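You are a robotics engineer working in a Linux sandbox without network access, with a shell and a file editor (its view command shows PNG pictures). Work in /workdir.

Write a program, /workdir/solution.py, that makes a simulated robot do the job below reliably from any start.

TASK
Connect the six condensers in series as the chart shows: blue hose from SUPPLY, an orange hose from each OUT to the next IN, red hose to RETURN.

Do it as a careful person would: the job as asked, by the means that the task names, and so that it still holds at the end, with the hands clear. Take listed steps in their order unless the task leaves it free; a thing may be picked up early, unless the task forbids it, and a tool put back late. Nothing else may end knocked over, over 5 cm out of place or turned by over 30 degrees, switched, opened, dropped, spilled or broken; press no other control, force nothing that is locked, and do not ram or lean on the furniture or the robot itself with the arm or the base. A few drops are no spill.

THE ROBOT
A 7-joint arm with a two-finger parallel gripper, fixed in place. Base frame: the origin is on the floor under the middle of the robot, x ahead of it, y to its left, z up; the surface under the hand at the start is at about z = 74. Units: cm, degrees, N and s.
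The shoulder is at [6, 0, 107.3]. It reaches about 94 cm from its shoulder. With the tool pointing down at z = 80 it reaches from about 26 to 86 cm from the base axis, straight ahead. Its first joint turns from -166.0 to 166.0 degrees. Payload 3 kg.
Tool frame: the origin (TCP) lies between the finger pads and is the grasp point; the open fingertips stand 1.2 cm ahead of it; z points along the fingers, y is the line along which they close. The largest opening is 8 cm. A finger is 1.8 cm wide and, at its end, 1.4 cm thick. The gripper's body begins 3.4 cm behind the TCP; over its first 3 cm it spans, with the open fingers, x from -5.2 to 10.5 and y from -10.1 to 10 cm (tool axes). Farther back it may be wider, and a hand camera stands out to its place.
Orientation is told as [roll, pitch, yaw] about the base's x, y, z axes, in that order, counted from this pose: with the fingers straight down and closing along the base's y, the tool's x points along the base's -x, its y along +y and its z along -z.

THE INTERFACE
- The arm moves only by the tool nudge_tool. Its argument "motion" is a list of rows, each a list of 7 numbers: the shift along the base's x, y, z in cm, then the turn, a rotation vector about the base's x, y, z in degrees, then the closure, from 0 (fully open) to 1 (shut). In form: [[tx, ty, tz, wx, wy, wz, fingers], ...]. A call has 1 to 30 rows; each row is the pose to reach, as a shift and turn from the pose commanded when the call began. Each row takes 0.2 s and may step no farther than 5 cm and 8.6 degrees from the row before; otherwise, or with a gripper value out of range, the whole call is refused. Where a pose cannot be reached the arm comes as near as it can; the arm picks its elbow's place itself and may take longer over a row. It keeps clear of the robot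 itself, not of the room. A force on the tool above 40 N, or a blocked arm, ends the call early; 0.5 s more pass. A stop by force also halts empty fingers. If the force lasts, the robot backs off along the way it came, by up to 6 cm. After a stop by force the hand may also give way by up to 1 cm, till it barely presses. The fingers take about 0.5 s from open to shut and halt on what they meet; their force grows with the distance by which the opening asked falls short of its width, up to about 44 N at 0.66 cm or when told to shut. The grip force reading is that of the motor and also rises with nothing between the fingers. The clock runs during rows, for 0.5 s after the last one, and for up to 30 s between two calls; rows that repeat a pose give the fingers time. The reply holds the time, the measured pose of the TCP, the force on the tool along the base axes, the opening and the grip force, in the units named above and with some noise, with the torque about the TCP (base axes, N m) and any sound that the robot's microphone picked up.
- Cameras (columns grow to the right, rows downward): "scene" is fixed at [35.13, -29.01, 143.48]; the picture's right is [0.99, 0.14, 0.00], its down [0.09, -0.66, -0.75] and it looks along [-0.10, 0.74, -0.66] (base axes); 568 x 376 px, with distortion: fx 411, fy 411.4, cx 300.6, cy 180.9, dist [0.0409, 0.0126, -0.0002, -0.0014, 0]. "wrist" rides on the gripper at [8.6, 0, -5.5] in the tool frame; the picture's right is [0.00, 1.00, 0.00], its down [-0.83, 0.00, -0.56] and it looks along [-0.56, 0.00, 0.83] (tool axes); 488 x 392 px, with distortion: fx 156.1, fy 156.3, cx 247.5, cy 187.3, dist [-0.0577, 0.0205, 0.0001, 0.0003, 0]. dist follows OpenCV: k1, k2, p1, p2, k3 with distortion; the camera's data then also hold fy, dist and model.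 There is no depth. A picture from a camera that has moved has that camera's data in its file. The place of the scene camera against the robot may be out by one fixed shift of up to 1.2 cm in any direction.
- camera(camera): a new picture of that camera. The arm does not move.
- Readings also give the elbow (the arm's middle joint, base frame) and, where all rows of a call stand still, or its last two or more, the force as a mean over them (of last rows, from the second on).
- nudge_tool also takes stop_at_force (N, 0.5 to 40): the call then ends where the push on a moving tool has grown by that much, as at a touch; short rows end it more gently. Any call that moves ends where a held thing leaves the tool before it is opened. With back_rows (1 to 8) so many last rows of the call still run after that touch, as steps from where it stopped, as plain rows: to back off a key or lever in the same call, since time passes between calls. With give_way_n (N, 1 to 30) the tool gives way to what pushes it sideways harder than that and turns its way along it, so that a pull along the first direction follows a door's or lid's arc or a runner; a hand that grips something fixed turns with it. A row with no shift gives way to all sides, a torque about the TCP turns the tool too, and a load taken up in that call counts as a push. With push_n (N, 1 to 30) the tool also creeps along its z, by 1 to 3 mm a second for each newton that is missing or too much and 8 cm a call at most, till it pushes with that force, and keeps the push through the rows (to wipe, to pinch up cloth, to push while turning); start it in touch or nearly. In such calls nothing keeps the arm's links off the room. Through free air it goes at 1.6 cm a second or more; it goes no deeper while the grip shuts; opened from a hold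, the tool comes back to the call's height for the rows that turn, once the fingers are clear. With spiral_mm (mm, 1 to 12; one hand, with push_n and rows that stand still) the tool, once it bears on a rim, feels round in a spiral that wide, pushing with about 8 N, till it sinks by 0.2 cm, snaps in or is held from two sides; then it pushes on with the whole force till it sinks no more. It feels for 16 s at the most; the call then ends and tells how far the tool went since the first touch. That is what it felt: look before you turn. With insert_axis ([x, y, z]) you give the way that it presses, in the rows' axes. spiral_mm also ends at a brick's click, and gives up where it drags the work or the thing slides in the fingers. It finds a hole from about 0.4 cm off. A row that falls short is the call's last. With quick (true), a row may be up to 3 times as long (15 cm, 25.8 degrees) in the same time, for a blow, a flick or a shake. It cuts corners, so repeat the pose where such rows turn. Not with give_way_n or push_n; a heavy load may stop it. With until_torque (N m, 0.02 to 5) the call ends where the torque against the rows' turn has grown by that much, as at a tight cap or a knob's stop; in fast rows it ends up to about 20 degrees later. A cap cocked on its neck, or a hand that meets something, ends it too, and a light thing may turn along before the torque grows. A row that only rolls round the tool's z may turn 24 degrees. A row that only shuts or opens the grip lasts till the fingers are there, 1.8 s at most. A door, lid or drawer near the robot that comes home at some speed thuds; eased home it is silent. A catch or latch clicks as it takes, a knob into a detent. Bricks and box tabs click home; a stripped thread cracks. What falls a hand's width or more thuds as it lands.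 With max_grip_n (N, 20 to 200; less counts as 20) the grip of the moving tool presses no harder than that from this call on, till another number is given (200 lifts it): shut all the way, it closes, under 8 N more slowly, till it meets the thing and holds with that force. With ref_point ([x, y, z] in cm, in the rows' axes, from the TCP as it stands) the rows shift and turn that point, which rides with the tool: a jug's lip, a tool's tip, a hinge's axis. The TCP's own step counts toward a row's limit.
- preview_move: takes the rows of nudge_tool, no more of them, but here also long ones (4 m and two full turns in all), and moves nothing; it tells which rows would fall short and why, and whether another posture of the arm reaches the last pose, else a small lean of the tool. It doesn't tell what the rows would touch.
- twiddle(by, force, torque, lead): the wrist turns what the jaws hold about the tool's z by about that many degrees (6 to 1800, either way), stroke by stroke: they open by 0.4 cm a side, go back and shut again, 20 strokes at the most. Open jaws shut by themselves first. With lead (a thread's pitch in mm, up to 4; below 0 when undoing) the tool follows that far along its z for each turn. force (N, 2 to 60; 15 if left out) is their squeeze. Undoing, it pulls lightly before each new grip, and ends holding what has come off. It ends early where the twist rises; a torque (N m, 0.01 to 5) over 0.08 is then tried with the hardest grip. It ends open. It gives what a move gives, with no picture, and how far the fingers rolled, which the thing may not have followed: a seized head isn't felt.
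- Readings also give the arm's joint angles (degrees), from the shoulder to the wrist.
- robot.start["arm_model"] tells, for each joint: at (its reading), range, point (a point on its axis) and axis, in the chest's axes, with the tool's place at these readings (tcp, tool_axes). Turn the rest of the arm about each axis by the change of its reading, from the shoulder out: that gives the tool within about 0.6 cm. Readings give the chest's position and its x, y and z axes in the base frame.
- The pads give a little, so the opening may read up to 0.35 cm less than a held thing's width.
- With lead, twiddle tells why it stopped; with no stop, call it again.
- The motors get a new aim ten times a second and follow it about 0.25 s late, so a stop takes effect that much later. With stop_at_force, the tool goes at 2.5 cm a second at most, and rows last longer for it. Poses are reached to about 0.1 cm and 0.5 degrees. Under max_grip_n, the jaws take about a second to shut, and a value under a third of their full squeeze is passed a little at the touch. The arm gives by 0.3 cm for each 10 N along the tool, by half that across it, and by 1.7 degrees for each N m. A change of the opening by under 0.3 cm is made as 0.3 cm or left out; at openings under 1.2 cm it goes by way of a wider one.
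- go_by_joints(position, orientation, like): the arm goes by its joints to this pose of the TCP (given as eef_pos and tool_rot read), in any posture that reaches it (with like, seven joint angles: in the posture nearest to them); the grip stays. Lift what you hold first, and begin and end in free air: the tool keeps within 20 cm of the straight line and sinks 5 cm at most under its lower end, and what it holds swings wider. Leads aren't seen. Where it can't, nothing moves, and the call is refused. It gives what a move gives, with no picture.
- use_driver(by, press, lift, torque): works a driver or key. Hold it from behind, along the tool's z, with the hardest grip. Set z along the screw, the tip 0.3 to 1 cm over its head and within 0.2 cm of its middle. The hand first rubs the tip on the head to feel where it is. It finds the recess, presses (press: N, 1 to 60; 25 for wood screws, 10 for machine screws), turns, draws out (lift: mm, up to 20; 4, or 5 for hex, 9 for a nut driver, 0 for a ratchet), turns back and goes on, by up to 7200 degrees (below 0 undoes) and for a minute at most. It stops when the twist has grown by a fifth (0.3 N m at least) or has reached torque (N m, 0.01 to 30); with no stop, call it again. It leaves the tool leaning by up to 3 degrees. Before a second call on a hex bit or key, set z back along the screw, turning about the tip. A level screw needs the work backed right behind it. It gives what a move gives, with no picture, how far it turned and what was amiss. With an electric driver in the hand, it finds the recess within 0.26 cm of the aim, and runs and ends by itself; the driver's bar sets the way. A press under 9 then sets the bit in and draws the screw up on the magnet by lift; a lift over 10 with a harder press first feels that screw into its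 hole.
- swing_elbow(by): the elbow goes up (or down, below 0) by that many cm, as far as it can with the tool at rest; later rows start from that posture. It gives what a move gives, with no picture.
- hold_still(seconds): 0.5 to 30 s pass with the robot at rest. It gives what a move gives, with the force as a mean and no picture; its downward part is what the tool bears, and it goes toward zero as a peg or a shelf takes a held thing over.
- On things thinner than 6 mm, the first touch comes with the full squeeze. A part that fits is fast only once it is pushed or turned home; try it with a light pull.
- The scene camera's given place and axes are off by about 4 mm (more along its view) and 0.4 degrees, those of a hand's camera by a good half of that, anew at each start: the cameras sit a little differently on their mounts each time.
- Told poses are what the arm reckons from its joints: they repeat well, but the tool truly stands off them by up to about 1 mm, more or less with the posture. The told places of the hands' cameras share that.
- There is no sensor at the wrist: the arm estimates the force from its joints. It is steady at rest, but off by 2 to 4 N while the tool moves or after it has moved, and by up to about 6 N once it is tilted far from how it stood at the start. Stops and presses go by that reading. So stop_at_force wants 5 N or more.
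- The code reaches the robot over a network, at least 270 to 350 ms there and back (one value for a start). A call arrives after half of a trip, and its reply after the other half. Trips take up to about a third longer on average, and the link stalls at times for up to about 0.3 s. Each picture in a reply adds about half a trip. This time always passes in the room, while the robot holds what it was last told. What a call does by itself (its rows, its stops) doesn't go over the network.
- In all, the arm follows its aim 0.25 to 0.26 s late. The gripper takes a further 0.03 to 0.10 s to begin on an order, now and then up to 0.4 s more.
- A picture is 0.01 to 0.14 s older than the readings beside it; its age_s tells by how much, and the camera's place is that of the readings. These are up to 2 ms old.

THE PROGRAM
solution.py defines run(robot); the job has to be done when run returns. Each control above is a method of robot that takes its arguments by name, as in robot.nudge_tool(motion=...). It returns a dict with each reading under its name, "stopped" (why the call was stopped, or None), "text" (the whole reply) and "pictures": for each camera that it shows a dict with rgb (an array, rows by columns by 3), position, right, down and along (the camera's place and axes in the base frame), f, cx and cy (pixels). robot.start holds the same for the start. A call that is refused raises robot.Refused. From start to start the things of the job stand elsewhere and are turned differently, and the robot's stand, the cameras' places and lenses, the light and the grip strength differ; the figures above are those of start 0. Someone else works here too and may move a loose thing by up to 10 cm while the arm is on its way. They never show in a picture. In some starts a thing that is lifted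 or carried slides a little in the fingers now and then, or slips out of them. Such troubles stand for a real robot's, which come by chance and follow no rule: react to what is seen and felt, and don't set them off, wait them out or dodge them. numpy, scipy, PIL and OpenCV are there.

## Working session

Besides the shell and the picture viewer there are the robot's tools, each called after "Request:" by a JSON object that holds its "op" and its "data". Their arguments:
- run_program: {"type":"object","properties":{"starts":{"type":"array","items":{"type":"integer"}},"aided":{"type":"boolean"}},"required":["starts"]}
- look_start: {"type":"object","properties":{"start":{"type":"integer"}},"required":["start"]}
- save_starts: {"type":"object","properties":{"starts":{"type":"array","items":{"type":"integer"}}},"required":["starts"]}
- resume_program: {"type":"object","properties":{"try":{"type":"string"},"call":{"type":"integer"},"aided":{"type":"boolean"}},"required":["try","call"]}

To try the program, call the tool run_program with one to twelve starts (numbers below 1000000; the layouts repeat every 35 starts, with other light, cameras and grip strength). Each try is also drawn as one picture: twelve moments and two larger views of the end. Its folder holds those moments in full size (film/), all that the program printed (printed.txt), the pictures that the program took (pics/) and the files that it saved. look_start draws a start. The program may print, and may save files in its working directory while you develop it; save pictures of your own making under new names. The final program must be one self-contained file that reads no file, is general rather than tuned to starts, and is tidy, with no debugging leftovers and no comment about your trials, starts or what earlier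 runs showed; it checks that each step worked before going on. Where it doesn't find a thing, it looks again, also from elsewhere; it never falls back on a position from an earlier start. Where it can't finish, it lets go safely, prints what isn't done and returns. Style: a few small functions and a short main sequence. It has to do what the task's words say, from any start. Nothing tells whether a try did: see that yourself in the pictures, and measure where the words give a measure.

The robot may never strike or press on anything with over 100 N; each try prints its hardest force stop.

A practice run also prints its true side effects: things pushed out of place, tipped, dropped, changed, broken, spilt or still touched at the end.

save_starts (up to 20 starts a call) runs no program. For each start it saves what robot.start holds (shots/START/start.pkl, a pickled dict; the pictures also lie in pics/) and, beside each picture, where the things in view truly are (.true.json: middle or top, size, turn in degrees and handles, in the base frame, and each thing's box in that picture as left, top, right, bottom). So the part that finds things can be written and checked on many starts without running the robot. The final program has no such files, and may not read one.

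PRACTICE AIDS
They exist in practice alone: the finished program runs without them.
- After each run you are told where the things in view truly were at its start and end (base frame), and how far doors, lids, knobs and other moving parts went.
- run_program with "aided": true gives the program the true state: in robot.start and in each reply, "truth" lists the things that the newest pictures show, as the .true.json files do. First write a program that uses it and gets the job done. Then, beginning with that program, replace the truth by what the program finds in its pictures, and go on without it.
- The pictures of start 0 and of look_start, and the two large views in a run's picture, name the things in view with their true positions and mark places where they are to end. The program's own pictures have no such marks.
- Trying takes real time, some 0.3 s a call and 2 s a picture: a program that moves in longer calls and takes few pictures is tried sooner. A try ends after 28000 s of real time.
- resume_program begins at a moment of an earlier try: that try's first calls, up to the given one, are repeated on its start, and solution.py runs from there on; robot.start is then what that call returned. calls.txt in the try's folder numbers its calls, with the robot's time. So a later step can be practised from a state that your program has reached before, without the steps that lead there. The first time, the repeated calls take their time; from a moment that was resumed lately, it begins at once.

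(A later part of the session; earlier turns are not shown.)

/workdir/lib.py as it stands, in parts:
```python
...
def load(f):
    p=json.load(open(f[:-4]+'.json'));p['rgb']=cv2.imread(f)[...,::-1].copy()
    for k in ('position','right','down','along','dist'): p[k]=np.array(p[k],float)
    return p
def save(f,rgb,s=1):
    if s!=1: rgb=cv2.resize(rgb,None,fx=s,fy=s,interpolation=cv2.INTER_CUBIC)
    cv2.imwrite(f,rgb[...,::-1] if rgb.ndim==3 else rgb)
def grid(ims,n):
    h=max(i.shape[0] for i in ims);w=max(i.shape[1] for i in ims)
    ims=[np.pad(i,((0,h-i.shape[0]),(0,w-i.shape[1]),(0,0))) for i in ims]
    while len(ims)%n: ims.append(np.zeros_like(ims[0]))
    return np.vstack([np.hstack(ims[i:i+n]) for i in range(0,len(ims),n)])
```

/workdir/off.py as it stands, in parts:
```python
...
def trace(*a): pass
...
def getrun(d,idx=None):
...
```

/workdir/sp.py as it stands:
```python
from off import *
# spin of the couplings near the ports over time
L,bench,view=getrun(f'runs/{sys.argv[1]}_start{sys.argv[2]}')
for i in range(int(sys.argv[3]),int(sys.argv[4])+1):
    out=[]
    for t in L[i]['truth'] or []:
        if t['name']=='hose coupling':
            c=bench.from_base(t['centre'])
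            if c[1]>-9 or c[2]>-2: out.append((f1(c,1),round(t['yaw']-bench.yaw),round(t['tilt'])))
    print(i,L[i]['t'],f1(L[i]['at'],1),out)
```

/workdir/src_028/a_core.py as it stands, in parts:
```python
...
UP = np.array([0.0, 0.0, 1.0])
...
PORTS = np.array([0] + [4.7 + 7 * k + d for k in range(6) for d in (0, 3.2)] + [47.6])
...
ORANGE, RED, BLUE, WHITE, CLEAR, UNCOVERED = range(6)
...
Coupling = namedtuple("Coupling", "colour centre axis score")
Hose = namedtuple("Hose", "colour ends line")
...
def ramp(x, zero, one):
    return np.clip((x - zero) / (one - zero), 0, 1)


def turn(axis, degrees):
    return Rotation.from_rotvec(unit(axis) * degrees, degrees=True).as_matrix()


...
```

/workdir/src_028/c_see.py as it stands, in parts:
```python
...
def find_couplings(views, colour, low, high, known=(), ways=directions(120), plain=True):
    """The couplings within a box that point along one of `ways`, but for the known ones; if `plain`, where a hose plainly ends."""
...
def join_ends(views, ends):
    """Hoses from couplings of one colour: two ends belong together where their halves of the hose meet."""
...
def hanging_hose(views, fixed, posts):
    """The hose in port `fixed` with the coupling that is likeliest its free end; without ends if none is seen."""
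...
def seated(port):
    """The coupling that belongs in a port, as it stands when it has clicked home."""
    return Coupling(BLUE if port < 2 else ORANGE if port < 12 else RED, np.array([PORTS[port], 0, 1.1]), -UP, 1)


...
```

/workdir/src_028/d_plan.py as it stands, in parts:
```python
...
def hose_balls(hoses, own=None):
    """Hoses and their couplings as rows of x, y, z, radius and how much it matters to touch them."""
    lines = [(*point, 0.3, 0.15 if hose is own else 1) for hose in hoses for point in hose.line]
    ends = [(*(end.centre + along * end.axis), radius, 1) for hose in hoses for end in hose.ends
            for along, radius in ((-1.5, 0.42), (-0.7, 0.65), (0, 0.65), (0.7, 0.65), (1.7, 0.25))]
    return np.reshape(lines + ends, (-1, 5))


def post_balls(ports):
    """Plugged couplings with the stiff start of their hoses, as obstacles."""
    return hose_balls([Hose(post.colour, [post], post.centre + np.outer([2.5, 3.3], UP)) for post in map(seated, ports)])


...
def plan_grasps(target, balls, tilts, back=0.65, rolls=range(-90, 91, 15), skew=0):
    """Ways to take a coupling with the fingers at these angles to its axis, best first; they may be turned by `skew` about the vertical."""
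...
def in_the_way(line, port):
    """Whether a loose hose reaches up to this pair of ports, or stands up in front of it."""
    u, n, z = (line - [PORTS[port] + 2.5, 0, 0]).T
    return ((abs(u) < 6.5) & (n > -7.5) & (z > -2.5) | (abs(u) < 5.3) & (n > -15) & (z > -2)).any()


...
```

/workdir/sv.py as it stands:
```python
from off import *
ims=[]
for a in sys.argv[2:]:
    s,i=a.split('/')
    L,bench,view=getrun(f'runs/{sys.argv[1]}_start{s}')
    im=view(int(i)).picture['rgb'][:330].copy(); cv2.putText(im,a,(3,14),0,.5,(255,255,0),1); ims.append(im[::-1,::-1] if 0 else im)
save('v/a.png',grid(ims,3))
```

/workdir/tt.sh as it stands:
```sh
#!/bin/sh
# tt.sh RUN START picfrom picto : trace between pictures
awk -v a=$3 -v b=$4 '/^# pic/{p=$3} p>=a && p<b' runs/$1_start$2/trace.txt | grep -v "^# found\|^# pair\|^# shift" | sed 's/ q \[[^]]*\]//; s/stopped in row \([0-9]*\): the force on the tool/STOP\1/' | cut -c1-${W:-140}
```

```bash
cd /workdir && cat > t41.py <<'E'
import pickle,numpy as np
rows=pickle.load(open('t40.pkl','rb')); A=np.array([r[2:] for r in rows])
c=(1.25-A[:,0])/A[:,1]*35
for lo,hi in ((-9,0),(0,.04),(.04,.06),(.06,.075),(.075,.09),(.09,.105),(.105,.12),(.12,.15),(.15,9)):
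    k=(c>=lo)&(c<hi)
    if k.any(): print(lo,hi,k.sum(),'true normal pct',np.percentile(A[k,2],[0,5,25,50,75,95,100]).round(2),'err',np.percentile(A[k,2]-A[k,4],[0,5,50,95,100]).round(2))
print()
for r,cc in zip(rows,c):
    if abs(r[4]-r[6])>0.6 or cc>0.105: print(r[0],r[1],r[2],r[3],'c %.3f'%cc,np.round(r[4:],2))
E
python3 t41.py
```

```text
-9 0 6 true normal pct [0.82 0.84 0.95 1.11 1.16 1.23 1.25] err [-0.13 -0.09  0.09  0.19  0.22]
0 0.04 15 true normal pct [0.18 0.18 0.32 0.53 0.83 1.42 1.52] err [-0.22 -0.19 -0.02  0.28  0.57]
0.04 0.06 212 true normal pct [-0.46  0.1   0.7   0.9   0.98  1.09  1.21] err [-1.4  -0.28  0.02  0.24  0.58]
0.06 0.075 158 true normal pct [-0.02  0.28  0.78  0.92  1.01  1.16  1.76] err [-0.56 -0.13  0.06  0.3   0.97]
0.075 0.09 231 true normal pct [-0.31  0.46  0.85  0.93  1.01  1.34  1.97] err [-0.61 -0.26  0.03  0.21  1.09]
0.09 0.105 128 true normal pct [0.3  0.86 0.9  0.95 0.99 1.4  2.14] err [-0.61 -0.07  0.07  0.25  1.31]
0.105 0.12 40 true normal pct [0.67 0.87 0.94 1.01 1.21 1.56 1.63] err [-0.2  -0.16  0.05  0.26  0.55]
0.12 0.15 18 true normal pct [0.09 0.87 1.29 1.45 1.53 1.66 1.81] err [-0.45 -0.15  0.13  0.5   1.29]
0.15 9 20 true normal pct [1.28 1.44 1.48 1.51 1.62 1.68 1.72] err [-0.31  0.02  0.15  0.47  1.3 ]

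024_start20 45 1.16 34 c 0.093 [ 1.69  0.26  2.3  -0.07 49.68  1.03]
024_start22 36 1.12 38 c 0.120 [ 1.14  1.05  0.96  1.04 47.3   1.03]
024_start55 42 1.13 36 c 0.117 [ 1.46 -0.56  1.4  -0.6  54.96  1.03]
024_start55 54 1.13 36 c 0.117 [ 1.63  0.39  1.63  0.22 42.51  1.03]
025_start10 49 1.12 43 c 0.106 [ 1.57  0.49  1.63  0.57 45.23  1.03]
025_start20 89 1.12 33 c 0.138 [ 1.37  0.7   1.27  0.6  63.03  1.03]
025_start20 90 1.12 34 c 0.134 [ 1.42  0.73  1.21  0.63 60.78  1.1 ]
025_start22 45 1.12 38 c 0.120 [ 1.15 -1.15  0.6  -0.79 65.72  1.03]
025_start22 50 1.12 38 c 0.120 [ 1.56  0.64  1.49  0.59 53.4   1.03]
025_start22 51 1.12 38 c 0.120 [ 1.46  0.73  1.39  0.72 48.88  1.03]
025_start22 65 1.09 34 c 0.165 [ 1.53  0.82  1.46  0.96 62.44  1.03]
025_start22 66 1.12 38 c 0.120 [ 1.55  0.58  1.38  0.69 64.9   1.03]
025_start22 80 1.09 37 c 0.151 [ 1.48  0.72  1.32  0.68 46.25  1.03]
025_start22 81 1.09 38 c 0.147 [ 1.46  0.77  1.31  0.69 45.93  1.03]
025_start22 86 1.09 38 c 0.147 [ 1.49  0.59  1.28  0.56 62.37  1.03]
025_start22 87 1.09 38 c 0.147 [ 1.51  0.62  1.27  0.57 62.44  1.1 ]
025_start55 54 1.13 36 c 0.117 [ 1.48 -0.18  1.47 -0.26 58.83  1.03]
025_start57 20 1.09 40 c 0.140 [ 1.54  0.41  1.42  0.42 49.19  1.03]
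025_start57 77 1.15 40 c 0.088 [ 1.54  0.32  0.52  0.51 75.77  1.03]
025_start9 74 1.09 36 c 0.156 [ 1.51  0.53  1.39  0.63 48.55  1.03]
025_start9 80 1.12 36 c 0.126 [ 1.52  0.64  1.35  0.72 63.84  1.03]
025_start9 81 1.12 36 c 0.126 [ 1.53  0.67  1.35  0.78 64.13  1.03]
025_start9 90 1.09 36 c 0.156 [ 1.5   0.69  1.35  0.82 47.43  1.03]
025_start9 91 1.09 36 c 0.156 [ 1.52  0.67  1.35  0.8  48.53  1.03]
025_start9 117 1.09 36 c 0.156 [ 1.47  0.58  1.32  0.65 45.87  1.03]
025_start9 118 1.09 36 c 0.156 [ 1.45  0.53  1.28  0.7  45.98  1.03]
025_start9 131 1.09 36 c 0.156 [ 1.63  0.71  1.33  0.75 46.43  1.03]
025_start9 132 1.09 36 c 0.156 [ 1.58  0.57  1.43  0.68 46.9   1.03]
026_start14 62 1.15 31 c 0.113 [ 0.98  0.9   0.95  0.68 53.65  1.03]
026_start14 63 1.15 31 c 0.113 [ 0.96  0.91  0.99  0.75 53.49  1.1 ]
026_start14 103 1.15 31 c 0.113 [ 0.98  0.77  0.94  0.69 50.82  1.1 ]
026_start14 110 1.15 31 c 0.113 [ 0.67  0.44  0.81  0.27 57.19  1.03]
026_start14 164 1.15 31 c 0.113 [ 0.87  0.44  0.8   0.27 47.35  1.03]
026_start14 221 1.18 31 c 0.079 [3.000e-02 8.000e-01 6.500e-01 4.900e-01 4.352e+01 1.100e+00]
026_start14 239 1.2 31 c 0.056 [ 0.1   0.29  0.87  0.19 44.29  1.1 ]
026_start19 105 1.15 32 c 0.109 [ 0.87  0.65  0.91  0.56 45.94  1.03]
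026_start19 106 1.15 32 c 0.109 [ 0.93  0.62  0.81  0.65 45.13  1.1 ]
026_start19 129 1.15 32 c 0.109 [ 1.    0.59  0.92  0.67 51.94  1.1 ]
026_start36 29 1.12 38 c 0.120 [ 1.01  1.15  1.18  0.96 47.74  1.1 ]
026_start44 139 1.09 37 c 0.151 [ 1.5   0.86  1.44  0.78 49.68  1.03]
026_start44 140 1.05 33 c 0.212 [ 1.72  0.7   1.6   0.67 54.35  1.03]
026_start44 145 1.09 34 c 0.165 [ 1.53  0.97  1.49  0.85 57.57  1.03]
026_start44 154 1.09 37 c 0.151 [ 1.62  0.88  1.47  0.89 49.08  1.03]
026_start44 171 1.12 37 c 0.123 [ 1.44  0.88  1.41  0.78 50.08  1.03]
026_start44 177 1.09 36 c 0.156 [ 1.48  0.93  1.38  0.86 62.29  1.03]
026_start44 212 1.12 37 c 0.123 [1.64e+00 3.00e-02 1.28e+00 1.17e+00 5.15e+01 1.03e+00]
026_start44 213 1.09 37 c 0.151 [ 1.64  0.09  1.21  0.75 50.73  1.1 ]
026_start44 228 1.09 33 c 0.170 [ 1.68  0.42  1.54  0.38 53.16  1.03]
026_start48 224 1.16 33 c 0.095 [ 2.14  1.83  0.83  0.16 70.85  1.1 ]
026_start48 226 1.19 32 c 0.066 [ 1.76  2.    0.8   0.27 70.75  2.04]
026_start7 15 1.13 37 c 0.114 [ 0.95  0.81  0.9   0.7  52.39  1.1 ]
026_start90 159 1.05 32 c 0.219 [ 1.45  1.19  1.29  1.43 48.95  1.03]
026_start92 20 1.15 32 c 0.109 [ 0.97  0.75  0.91  0.63 49.71  1.03]
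026_start92 21 1.15 32 c 0.109 [ 1.04  0.79  0.98  0.73 49.11  1.1 ]
026_start92 54 1.15 32 c 0.109 [ 0.9   0.83  0.89  0.69 49.67  1.03]
026_start92 55 1.15 32 c 0.109 [ 0.93  0.87  0.99  0.83 48.44  1.1 ]
026_start92 63 1.15 32 c 0.109 [ 1.02  1.04  1.22  0.94 44.84  1.1 ]
026_start92 85 1.15 32 c 0.109 [ 1.05  0.93  1.11  0.91 43.5   1.1 ]
026_start92 102 1.15 32 c 0.109 [ 1.23  0.84  1.02  0.86 63.32  1.1 ]
026_start92 109 1.14 32 c 0.120 [ 1.24  0.62  1.24  0.59 44.69  1.1 ]
027_start10 94 1.12 43 c 0.106 [ 0.9   0.91  1.    0.81 42.49  1.1 ]
027_start14 52 1.15 18 c 0.194 [ 1.28  0.77  1.59  0.52 49.68  1.03]
027_start14 73 1.15 31 c 0.113 [ 1.15  1.04  1.21  0.87 45.67  1.03]
027_start14 74 1.15 31 c 0.113 [ 1.21  1.11  1.15  0.89 44.44  1.1 ]
027_start14 184 1.15 31 c 0.113 [ 0.98  0.99  0.97  0.84 60.87  1.03]
027_start14 185 1.15 31 c 0.113 [ 1.1   1.05  1.03  0.87 61.7   1.1 ]
027_start17 20 1.16 30 c 0.105 [ 0.94  0.84  0.83  0.66 47.7   1.03]
027_start17 21 1.16 30 c 0.105 [ 0.93  0.9   0.94  0.77 47.38  1.1 ]
027_start17 37 1.16 30 c 0.105 [ 0.94  0.79  0.93  0.58 47.84  1.03]
027_start17 47 1.16 29 c 0.109 [ 1.1   0.91  1.26  0.79 45.48  2.04]
027_start17 112 1.16 30 c 0.105 [ 0.96  0.91  0.95  0.61 49.43  1.03]
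027_start17 113 1.14 30 c 0.128 [ 1.01  0.83  1.03  0.75 49.63  1.1 ]
027_start23 22 1.16 30 c 0.105 [ 0.93  0.29  0.62  0.27 49.54  1.03]
027_start44 145 1.12 37 c 0.123 [ 1.27  0.49  1.37  0.5  53.88  1.03]
027_start44 152 1.16 37 c 0.085 [ 0.85  0.7   1.46  0.56 40.98  1.03]
028_start1 40 1.13 35 c 0.120 [ 1.27  0.32  1.35  0.3  22.26  1.03]
028_start1 80 1.2 35 c 0.050 [ 0.75 -0.97  2.14 -1.81 64.9   1.03]
028_start13 49 1.06 41 c 0.162 [ 1.46  1.36  1.14  0.49 48.99  1.03]
028_start13 83 1.09 41 c 0.137 [ 1.81  0.17  2.26 -0.11 57.59  1.03]
028_start13 89 1.12 41 c 0.111 [ 1.52 -0.31  1.29 -0.4  63.71  1.03]
028_start22 22 1.12 38 c 0.120 [ 1.13  0.84  1.01  0.9  56.22  1.03]
028_start22 23 1.12 38 c 0.120 [ 1.22  0.91  0.96  0.92 56.02  1.1 ]
028_start45 35 1.2 39 c 0.045 [-0.14  2.06  0.77  1.73 41.51  1.03]
028_start45 84 1.11 39 c 0.126 [ 1.43  0.18  1.17  0.32 59.15  1.03]
028_start79 34 1.09 34 c 0.165 [ 1.64  0.26  0.34  0.5  42.56  1.1 ]
028_start9 34 1.12 36 c 0.126 [ 1.57  0.13  0.28  0.44 44.66  1.1 ]
028_start9 47 1.12 36 c 0.126 [ 0.09  1.44  0.17  0.43 43.27  1.1 ]
028_start9 49 1.16 36 c 0.088 [ 1.97  0.19  0.88  0.29 46.87  2.04]
```

```bash
cd /workdir && cat > t42.py <<'E'
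from off import *
np.set_printoptions(precision=1,suppress=True,linewidth=200)
for s,a,port in ((9,28,9),(79,28,9),(12,27,9),(20,32,9),(1,34,9),(18,22,9)):
    L,bench,view=getrun(f'runs/028_start{s}')
    views=[view(i) for i in range(a,a+5)]
    h=hanging_hose(views,port,[seated(port)])
    e=h.ends[0]; print(s,e.centre,e.axis); print((h.line[::2]-e.centre).T)
    for tilt in (32,44,54,60):
        out=[]
        for roll in (-75,-60,-45,-30,-15,0,15,30,45,60,75):
            g=plan_grasps(e,np.vstack([post_balls([port]),hose_balls([h],h)]),[tilt],rolls=[roll])
            if not g: out.append('    -    '); continue
            g=g[0]; x,y,z=((h.line-g.point)@g.frame).T
            d=np.minimum.reduce([-3.1-z,2.9-abs(x),10-abs(y)]); d=np.where(d>0,-3.1-z,0).max()
            out.append('%4.2f/%3.1f '%(g.cost,d))
        print(tilt,*out)
E
python3 t42.py
```

```text
9 [33.4 -5.3  0.7] [-0.1 -0.2 -1. ]
[[-0.7 -0.9 -0.9 -0.5  0.1  0.6  1.1  1.4  1.7  1.6 -0.5 -1.2 -1.3 -1.1 -1.  -0.7  0.   0.6  0.6  0.3]
 [ 5.3  5.3  4.8  3.6  2.2  1.1 -0.  -1.  -1.5 -1.4  1.5  2.8  3.8  4.5  4.9  4.1  2.7  1.5  0.9  0.7]
 [ 2.3  3.9  5.3  6.2  6.   5.1  4.1  2.9  1.5  0.   0.5  0.9  2.   3.4  4.8  6.1  6.2  5.5  4.1  2.6]]
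32     -         -     1.06/0.6  0.85/0.7  0.72/1.0  0.68/0.8  0.71/0.7  0.78/0.7      -         -         -    
44     -         -     1.08/0.2  0.71/0.2  0.63/0.1  0.60/0.0  0.63/0.0  0.68/0.0  1.06/0.0      -         -    
54     -         -         -     0.71/0.0  0.63/0.0  0.60/0.0  0.63/0.0  0.67/0.0  1.10/0.0      -         -    
60     -         -         -     0.71/0.0  0.63/0.0  0.60/0.0  0.63/0.0  0.74/0.0      -         -         -    
79 [33.6 -5.3  0.6] [-0.1 -0.3 -1. ]
[[-0.9 -1.1 -1.1 -0.6  0.1  0.7  1.1  1.6  1.8  1.8  1.3  0.4 -0.5 -0.8 -1.4 -1.7 -1.2 -0.5  0.1  0.3]
 [ 5.3  5.2  4.8  3.6  2.3  1.1  0.  -0.9 -1.6 -1.8 -1.2 -0.1  1.1  2.3  3.2  3.8  4.   2.8  1.5  0.7]
 [ 2.4  3.9  5.4  6.3  6.2  5.3  4.3  3.1  1.7  0.2 -1.  -1.6 -1.3 -0.3  0.8  2.2  3.6  4.3  3.9  2.6]]
32     -         -     1.05/0.8  0.84/1.0  0.69/1.1  0.66/1.0  0.68/1.0  0.77/0.3      -         -         -    
44     -         -     1.08/0.4  0.71/0.4  0.64/0.3  0.62/0.2  0.63/0.0  0.64/0.0  1.01/0.0      -         -    
54     -         -         -     0.71/0.0  0.63/0.0  0.60/0.0  0.63/0.0  0.63/0.0  1.00/0.0      -         -    
60     -         -         -     0.71/0.0  0.63/0.0  0.60/0.0  0.63/0.0  0.72/0.0      -         -         -    
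12 [33.7 -5.3  0.3] [-0.  -0.2 -1. ]
[[-1.  -1.3 -1.3 -1.  -0.5  0.1  0.6  0.9  1.2  1.1 -0.2 -0.6 -1.1 -1.2 -1.1 -0.8  0.  -0.2 -0.1  0. ]
 [ 5.3  5.   4.5  3.6  2.1  0.8 -0.3 -1.1 -1.4 -0.7  2.4  3.6  4.6  5.   4.2  2.9  1.7  0.9  0.7  0.5]
 [ 2.7  4.3  5.8  6.9  7.   6.5  5.5  4.2  2.7  1.4  1.8  2.5  3.6  5.   6.4  7.2  7.   5.7  4.2  2.6]]
32     -         -         -     0.93/1.5  0.76/2.0  0.73/2.0  0.76/1.8  0.72/0.9      -         -         -    
44     -         -     1.16/0.8  0.78/1.1  0.69/1.1  0.66/1.0  0.68/0.9  0.71/0.7  0.76/0.0      -         -    
54     -         -         -     0.74/0.5  0.66/0.5  0.63/0.4  0.64/0.2  0.65/0.0      -         -         -    
60     -         -         -     0.79/0.2  0.63/0.2  0.60/0.1  0.62/0.0  0.72/0.0      -         -         -    
20 [32.2 -4.1  0.6] [-0.1  0.  -1. ]
[[ 0.5  0.8  0.7  1.3  2.1  2.7  3.8  4.4  4.9  5.3  5.4  4.8  4.   3.1  2.3  1.3  0.5  0.3  0.3  0.2]
 [ 4.1  3.6  3.1  2.1  0.9 -0.3 -0.6 -0.4  0.6  2.   2.9  4.1  4.3  4.   3.4  2.5  1.2  0.1 -0.2 -0.1]
 [ 2.4  3.9  5.3  6.4  6.2  5.4  4.2  2.9  1.9  1.2  1.3  2.   3.3  4.5  5.7  6.6  6.7  5.7  4.2  2.7]]
32     -         -         -     0.65/1.4  0.32/1.2  0.08/0.8  0.08/0.5  0.23/0.0      -         -         -    
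44     -         -         -     0.49/0.5  0.06/0.4  0.00/0.0  0.03/0.0  0.23/0.0      -         -         -    
54     -         -         -     0.95/0.0  0.62/0.0  0.55/0.0  0.58/0.0      -         -         -         -    
60     -         -         -         -         -         -         -         -         -         -         -    
1 [30.7 -4.6 -1.6] [ 0.6 -0.5 -0.7]
[[ 2.   1.2 -0.1 -0.7 -1.  -0.8  0.2  1.4  2.1  1.9 -0.1  0.6  1.8  2.3  2.5  2.1  1.1 -0.3 -1.3 -1.3]
 [ 4.6  4.2  3.4  2.   0.5 -1.  -2.1 -2.2 -1.2  0.2 -0.8 -1.8 -1.5 -0.4  0.9  2.4  3.5  3.8  2.7  1.4]
 [ 4.6  5.8  6.1  6.3  6.2  5.8  5.4  4.4  3.6  3.2  5.7  4.9  4.1  3.2  2.4  1.9  2.1  2.3  2.6  1.8]]
32     -         -         -         -         -         -         -         -         -         -         -    
44     -         -         -         -         -         -         -     1.05/1.4      -         -         -    
54     -         -         -         -         -         -         -     1.22/1.2      -         -         -    
60     -         -         -         -         -         -         -         -         -         -         -    
18 [33.9 -4.2 -0.9] [ 0.1  0.1 -1. ]
[[-1.2 -1.4 -1.5 -1.3 -0.8  0.   0.7  1.5  2.2  2.7  2.9  2.8  2.   0.9 -0.3 -1.1 -1.4 -1.  -0.7 -0.3]
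 [ 4.2  3.8  3.1  2.3  0.9 -0.4 -1.4 -1.8 -1.8 -1.2 -0.8  0.6  1.9  2.8  3.   2.9  1.7  0.3 -0.2 -0.1]
 [ 3.9  5.4  6.8  8.1  8.4  8.   7.   5.8  4.3  3.   2.7  2.1  2.3  3.   4.   5.3  6.1  5.6  4.2  2.7]]
32     -         -         -         -         -     0.44/2.1      -         -         -         -         -    
44     -         -         -         -         -     0.31/0.6      -         -         -         -         -    
54     -         -         -         -         -         -         -         -         -         -         -    
60     -         -         -         -         -         -         -         -         -         -         -    
```

```bash
cd /workdir && cat > t43.py <<'E'
# cache the surveyed hoses before every drag of runs 027/028
from off import *
import re
from multiprocessing import Pool
def jobs():
    for d in sorted(glob.glob('runs/028_start*'))+sorted(glob.glob('runs/027_start*')):
        pic=port=None
        for l in open(d+'/trace.txt'):
            if l.startswith('# pic'): pic=int(l.split()[2])
            elif l.startswith('# LINK'): port=int(l.split()[2])
            elif l.startswith('# drag'):
                m=re.match(r'# drag \S+ (\[.*?\]) \S+ (\[.*?\])',l)
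                if pic<=30: yield d,pic,port,eval(m[1]),eval(m[2])
def do(j):
    d,pic,port,place,goal=j
    L,bench,view=getrun(d); views=[view(i) for i in range(pic-5,pic+1)]
    ends=[find_couplings(views,c,[-18,-33,-4.7],[68,-3,-1]) for c in (ORANGE,RED,BLUE)]
    return j,[(h.colour,[tuple(e) for e in h.ends],h.line) for some in ends for h in join_ends(views,some)]
J=list(jobs()); print(len(J))
with Pool(2) as p: pickle.dump(p.map(do,J[:26],1),open('t43.pkl','wb'))
E
(time OMP_NUM_THREADS=1 timeout 560 python3 t43.py) 2>&1 | tail -5
```

```text
39

real	4m57.934s
user	9m43.600s
sys	0m2.529s
```

```bash
cd /workdir && W=160 ./tt.sh 028 79 46 49 | tail -32 | cut -c1-160; python3 sp.py 028 79 44 58 | awk 'NR%3==1'; python3 sv.py 028 79/38 79/39 79/41 79/56 79/60 79/61 79/70 79/71 79/73
```

```text
# pic 46 wall 1230
# candidate [-8.3, -9.7, -4.1] [0.4, -0.9, 0.0] 0.86 -8.41 False
# EV unplug
# grasp (0.0, [32.7, -0.28, 1.75], [0.0, 0.69, -0.72], [0.0, 1.0, 0.0], 2.6, False)
t 570.9 [38.7, -12.98, 12.98] e 0.02 0.3 F [-1, -1, 2] g 2.6 0  
t 572.7 [32.76, -12.97, 12.04] e 0.07 0.2 F [0, 2, 3] g 2.6 0  
# EV J-63>-61
t 574.5 [32.72, -12.99, 12.02] e 0.03 0.3 F [-2, 2, 0] g 2.6 0  
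t 576.1 [32.72, -7.31, 1.68] e 0.08 0.1 F [-1, 2, 3] g 2.6 0  
t 579.4 [32.63, -2.1, 1.72] e 0.08 0.4 F [0, 0, 2] g 2.6 0  
t 580.9 [32.69, -0.89, 1.82] e 0.07 0.0 F [0, 1, 2] g 2.6 0  
t 582.4 [32.66, -0.31, 1.83] e 0.09 0.1 F [-1, -1, 4] g 2.63 1  
t 584.1 [32.49, -0.25, 1.82] e 0.18 0.3 F [-4, 1, 3] g 1.64 19  
t 586.1 [32.39, -0.64, 4.01] e 6.82 0.2 F [1, -4, 10] g 0.18 1 pop STOP5 passed its limit at 40 N (the readings are from after the stop); the commanded pose is 
t 588.7 [32.43, -0.75, 4.02] e 0.11 0.1 F [-2, 1, 1] g 2.37 0  
t 591.0 [32.32, -8.51, 3.62] e 0.47 0.4 F [1, 2, 2] g 2.37 0  
t 592.4 [32.36, -13.0, 11.96] e 0.05 0.1 F [-2, 3, 2] g 1.27 0  
t 595.0 [17.62, -13.0, 11.98] e 0.08 0.3 F [0, 1, 2] g 1.27 0  
t 597.0 [2.74, -12.98, 11.95] e 0.07 0.6 F [0, 3, 1] g 1.27 0  
t 598.9 [-12.04, -12.95, 12.03] e 0.07 0.2 F [-1, 2, 0] g 1.27 0  
t 600.9 [-11.94, -10.49, 7.51] e 0.06 0.5 F [-2, 2, 2] g 1.27 0  
t 602.2 [-12.07, -10.51, 7.52] e 0.08 0.3 F [-1, 4, 2] g 1.27 0  
# pic 47 wall 1341
t 604.6 [-3.73, -10.54, 7.58] e 0.09 0.2 F [-1, 1, 2] g 1.27 0  
# pic 48 wall 1345
t 607.0 [4.51, -10.46, 7.49] e 0.05 0.2 F [-1, 3, 2] g 1.27 0  
44 536.0 [37.5, -10.5, 7.5] [([30.0, 1.2, 0.9], 108, 64), ([32.7, 0.1, 1.0], 125, 4)]
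47 602.2 [-12.1, -10.5, 7.5] [([32.8, 2.1, 1.6], 69, 53), ([32.7, 0.1, 1.3], 74, 1)]
50 609.4 [12.7, -10.5, 7.5] [([32.8, 2.1, 1.6], 69, 53), ([32.7, 0.1, 1.3], 74, 1)]
53 617.0 [37.5, -10.5, 7.5] [([32.8, 2.1, 1.6], 69, 53), ([32.7, 0.1, 1.3], 74, 1)]
56 625.0 [26.7, -10.4, 13.0] [([32.8, 2.1, 1.6], 69, 53), ([32.7, 0.1, 1.3], 74, 1)]
```

View /workdir/v/a.png

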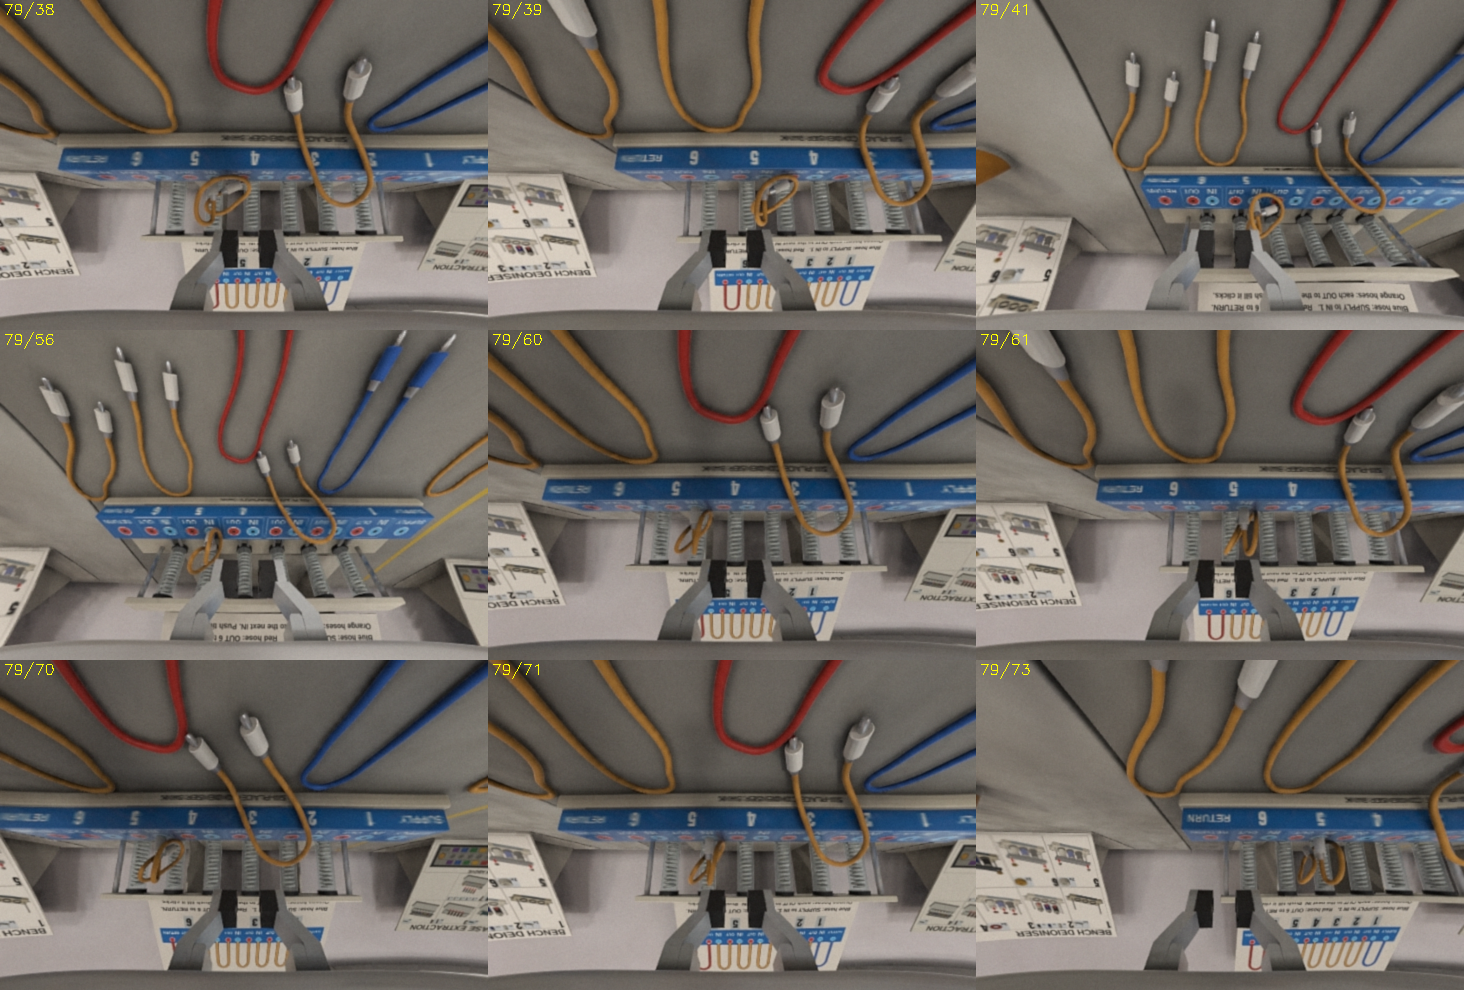

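```bash
cd /workdir && ls t43.pkl && diff -r src src_028 && echo same; cat ed.py; cat > t44.py <<'E'
from off import *
import re
D=pickle.load(open('t43.pkl','rb'))
def free_place2(hose, end, others, avoid, port):
    heading = np.degrees(np.arctan2(end.axis[0], -end.axis[1]))
    shape, taken = hose_balls([hose])[:, :3] - end.centre, cKDTree(np.vstack([hose_balls(others)[:, :2], [999, 999]]))
    blue = cKDTree([other.centre[:2] for some in others for other in some.ends if other.colour == BLUE] + [[999, 999]])
    best = (np.inf,)
    for new, u, n in product(range(-45, 46, 15), np.arange(-6, 57, 1.5), (-16.5, -18, -20, -22)):
        spin, goal = turn(UP, new - heading), np.array([u, n, end.centre[2]])
        points = shape @ spin.T + goal
        swept = points + np.array([0, 0.25, 0.5])[:, None, None] * (end.centre - goal)
        cost = 3 * ramp(taken.query(goal[:2])[0], 3.8, 1.5) + ramp(taken.query(swept[..., :2])[0], 2.5, 0.5).sum(1) @ [0.08, 0.04, 0.03]
        cost += 4 * ramp(blue.query(points[:, :2])[0].min(), 4, 1.5) + 0.3 * ramp(points[:, 1] + 3 * (points[:, 2] > -2.5), -6, -3).sum()
        cost += 0.3 * (ramp(points[:, 1], -23.5, -25.5) + ramp(abs(points[:, 0] - 26), 33, 36)).sum()
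        cost += 5 * in_the_way(points, port) + 0.1 * abs(u - end.centre[0]) + 0.04 * (end.centre[1] - n) + 0.2 * max(n - end.centre[1], 0)
        cost += 0.004 * abs(new - heading) + 0.012 * abs(new) + sum(1.5 * ramp(np.linalg.norm(goal - spot), 7, 3) for spot in avoid)
        best = min(best, (cost, new - heading, *(goal - end.centre)))
    return turn(UP, best[1]), np.array(best[2:])
ims=[]
for (d,pic,port,place,goal),hs in D:
    H=[Hose(c,[Coupling(*e) for e in es],l) for c,es,l in hs]
    h=min(H,key=lambda h:np.linalg.norm(hose_balls([h])[:,:3]-place,axis=1).min()); end=min(h.ends,key=lambda e:np.linalg.norm(e.centre-place))
    O=[o for o in H if o is not h]
    im=np.full((130,330,3),255,np.uint8); P=lambda p:np.c_[(p[:,0]+16)*4,(-p[:,1]+2)*4].astype(np.int32)
    cv2.line(im,(0,20),(330,20),(0,0,0)); cv2.line(im,(0,116),(330,116),(180,180,180)); cv2.circle(im,(int((PORTS[port]+2.5+16)*4),12),4,(0,0,0),-1)
    def draw(h,col,f=lambda p:p):
        cv2.polylines(im,[P(f(h.line))],False,col,1)
        for e in h.ends: cv2.polylines(im,[P(f(e.centre+np.outer([-1.5,1.5],e.axis)))],False,col,3)
    for o in O: draw(o,(150,150,150))
    draw(h,(0,0,0))
    for fn,col in ((free_place,(255,0,0)),(free_place2,(0,160,0))):
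        sp,sh=fn(h,end,O,[],port); draw(h,col,lambda p:(p-end.centre)@sp.T+end.centre+sh)
    cv2.putText(im,d[5:]+'/%d'%pic,(2,12),0,.4,(0,0,255),1); ims.append(im)
save('v/a.png',grid(ims,4))
E
time python3 t44.py
```

```text
t43.pkl
same
def sub(path, pairs):
    s=open(path).read()
    for a,b in pairs:
        assert s.count(a)==1,(path,a,s.count(a))
        s=s.replace(a,b)
    open(path,'w').write(s)
def block(path, start, end, new):
    s=open(path).read()
    i=s.index(start); j=s.index(end,i+1) if end else len(s)
    open(path,'w').write(s[:i]+new+s[j:])
real	0m18.708s
user	0m18.538s
sys	0m0.116s
```

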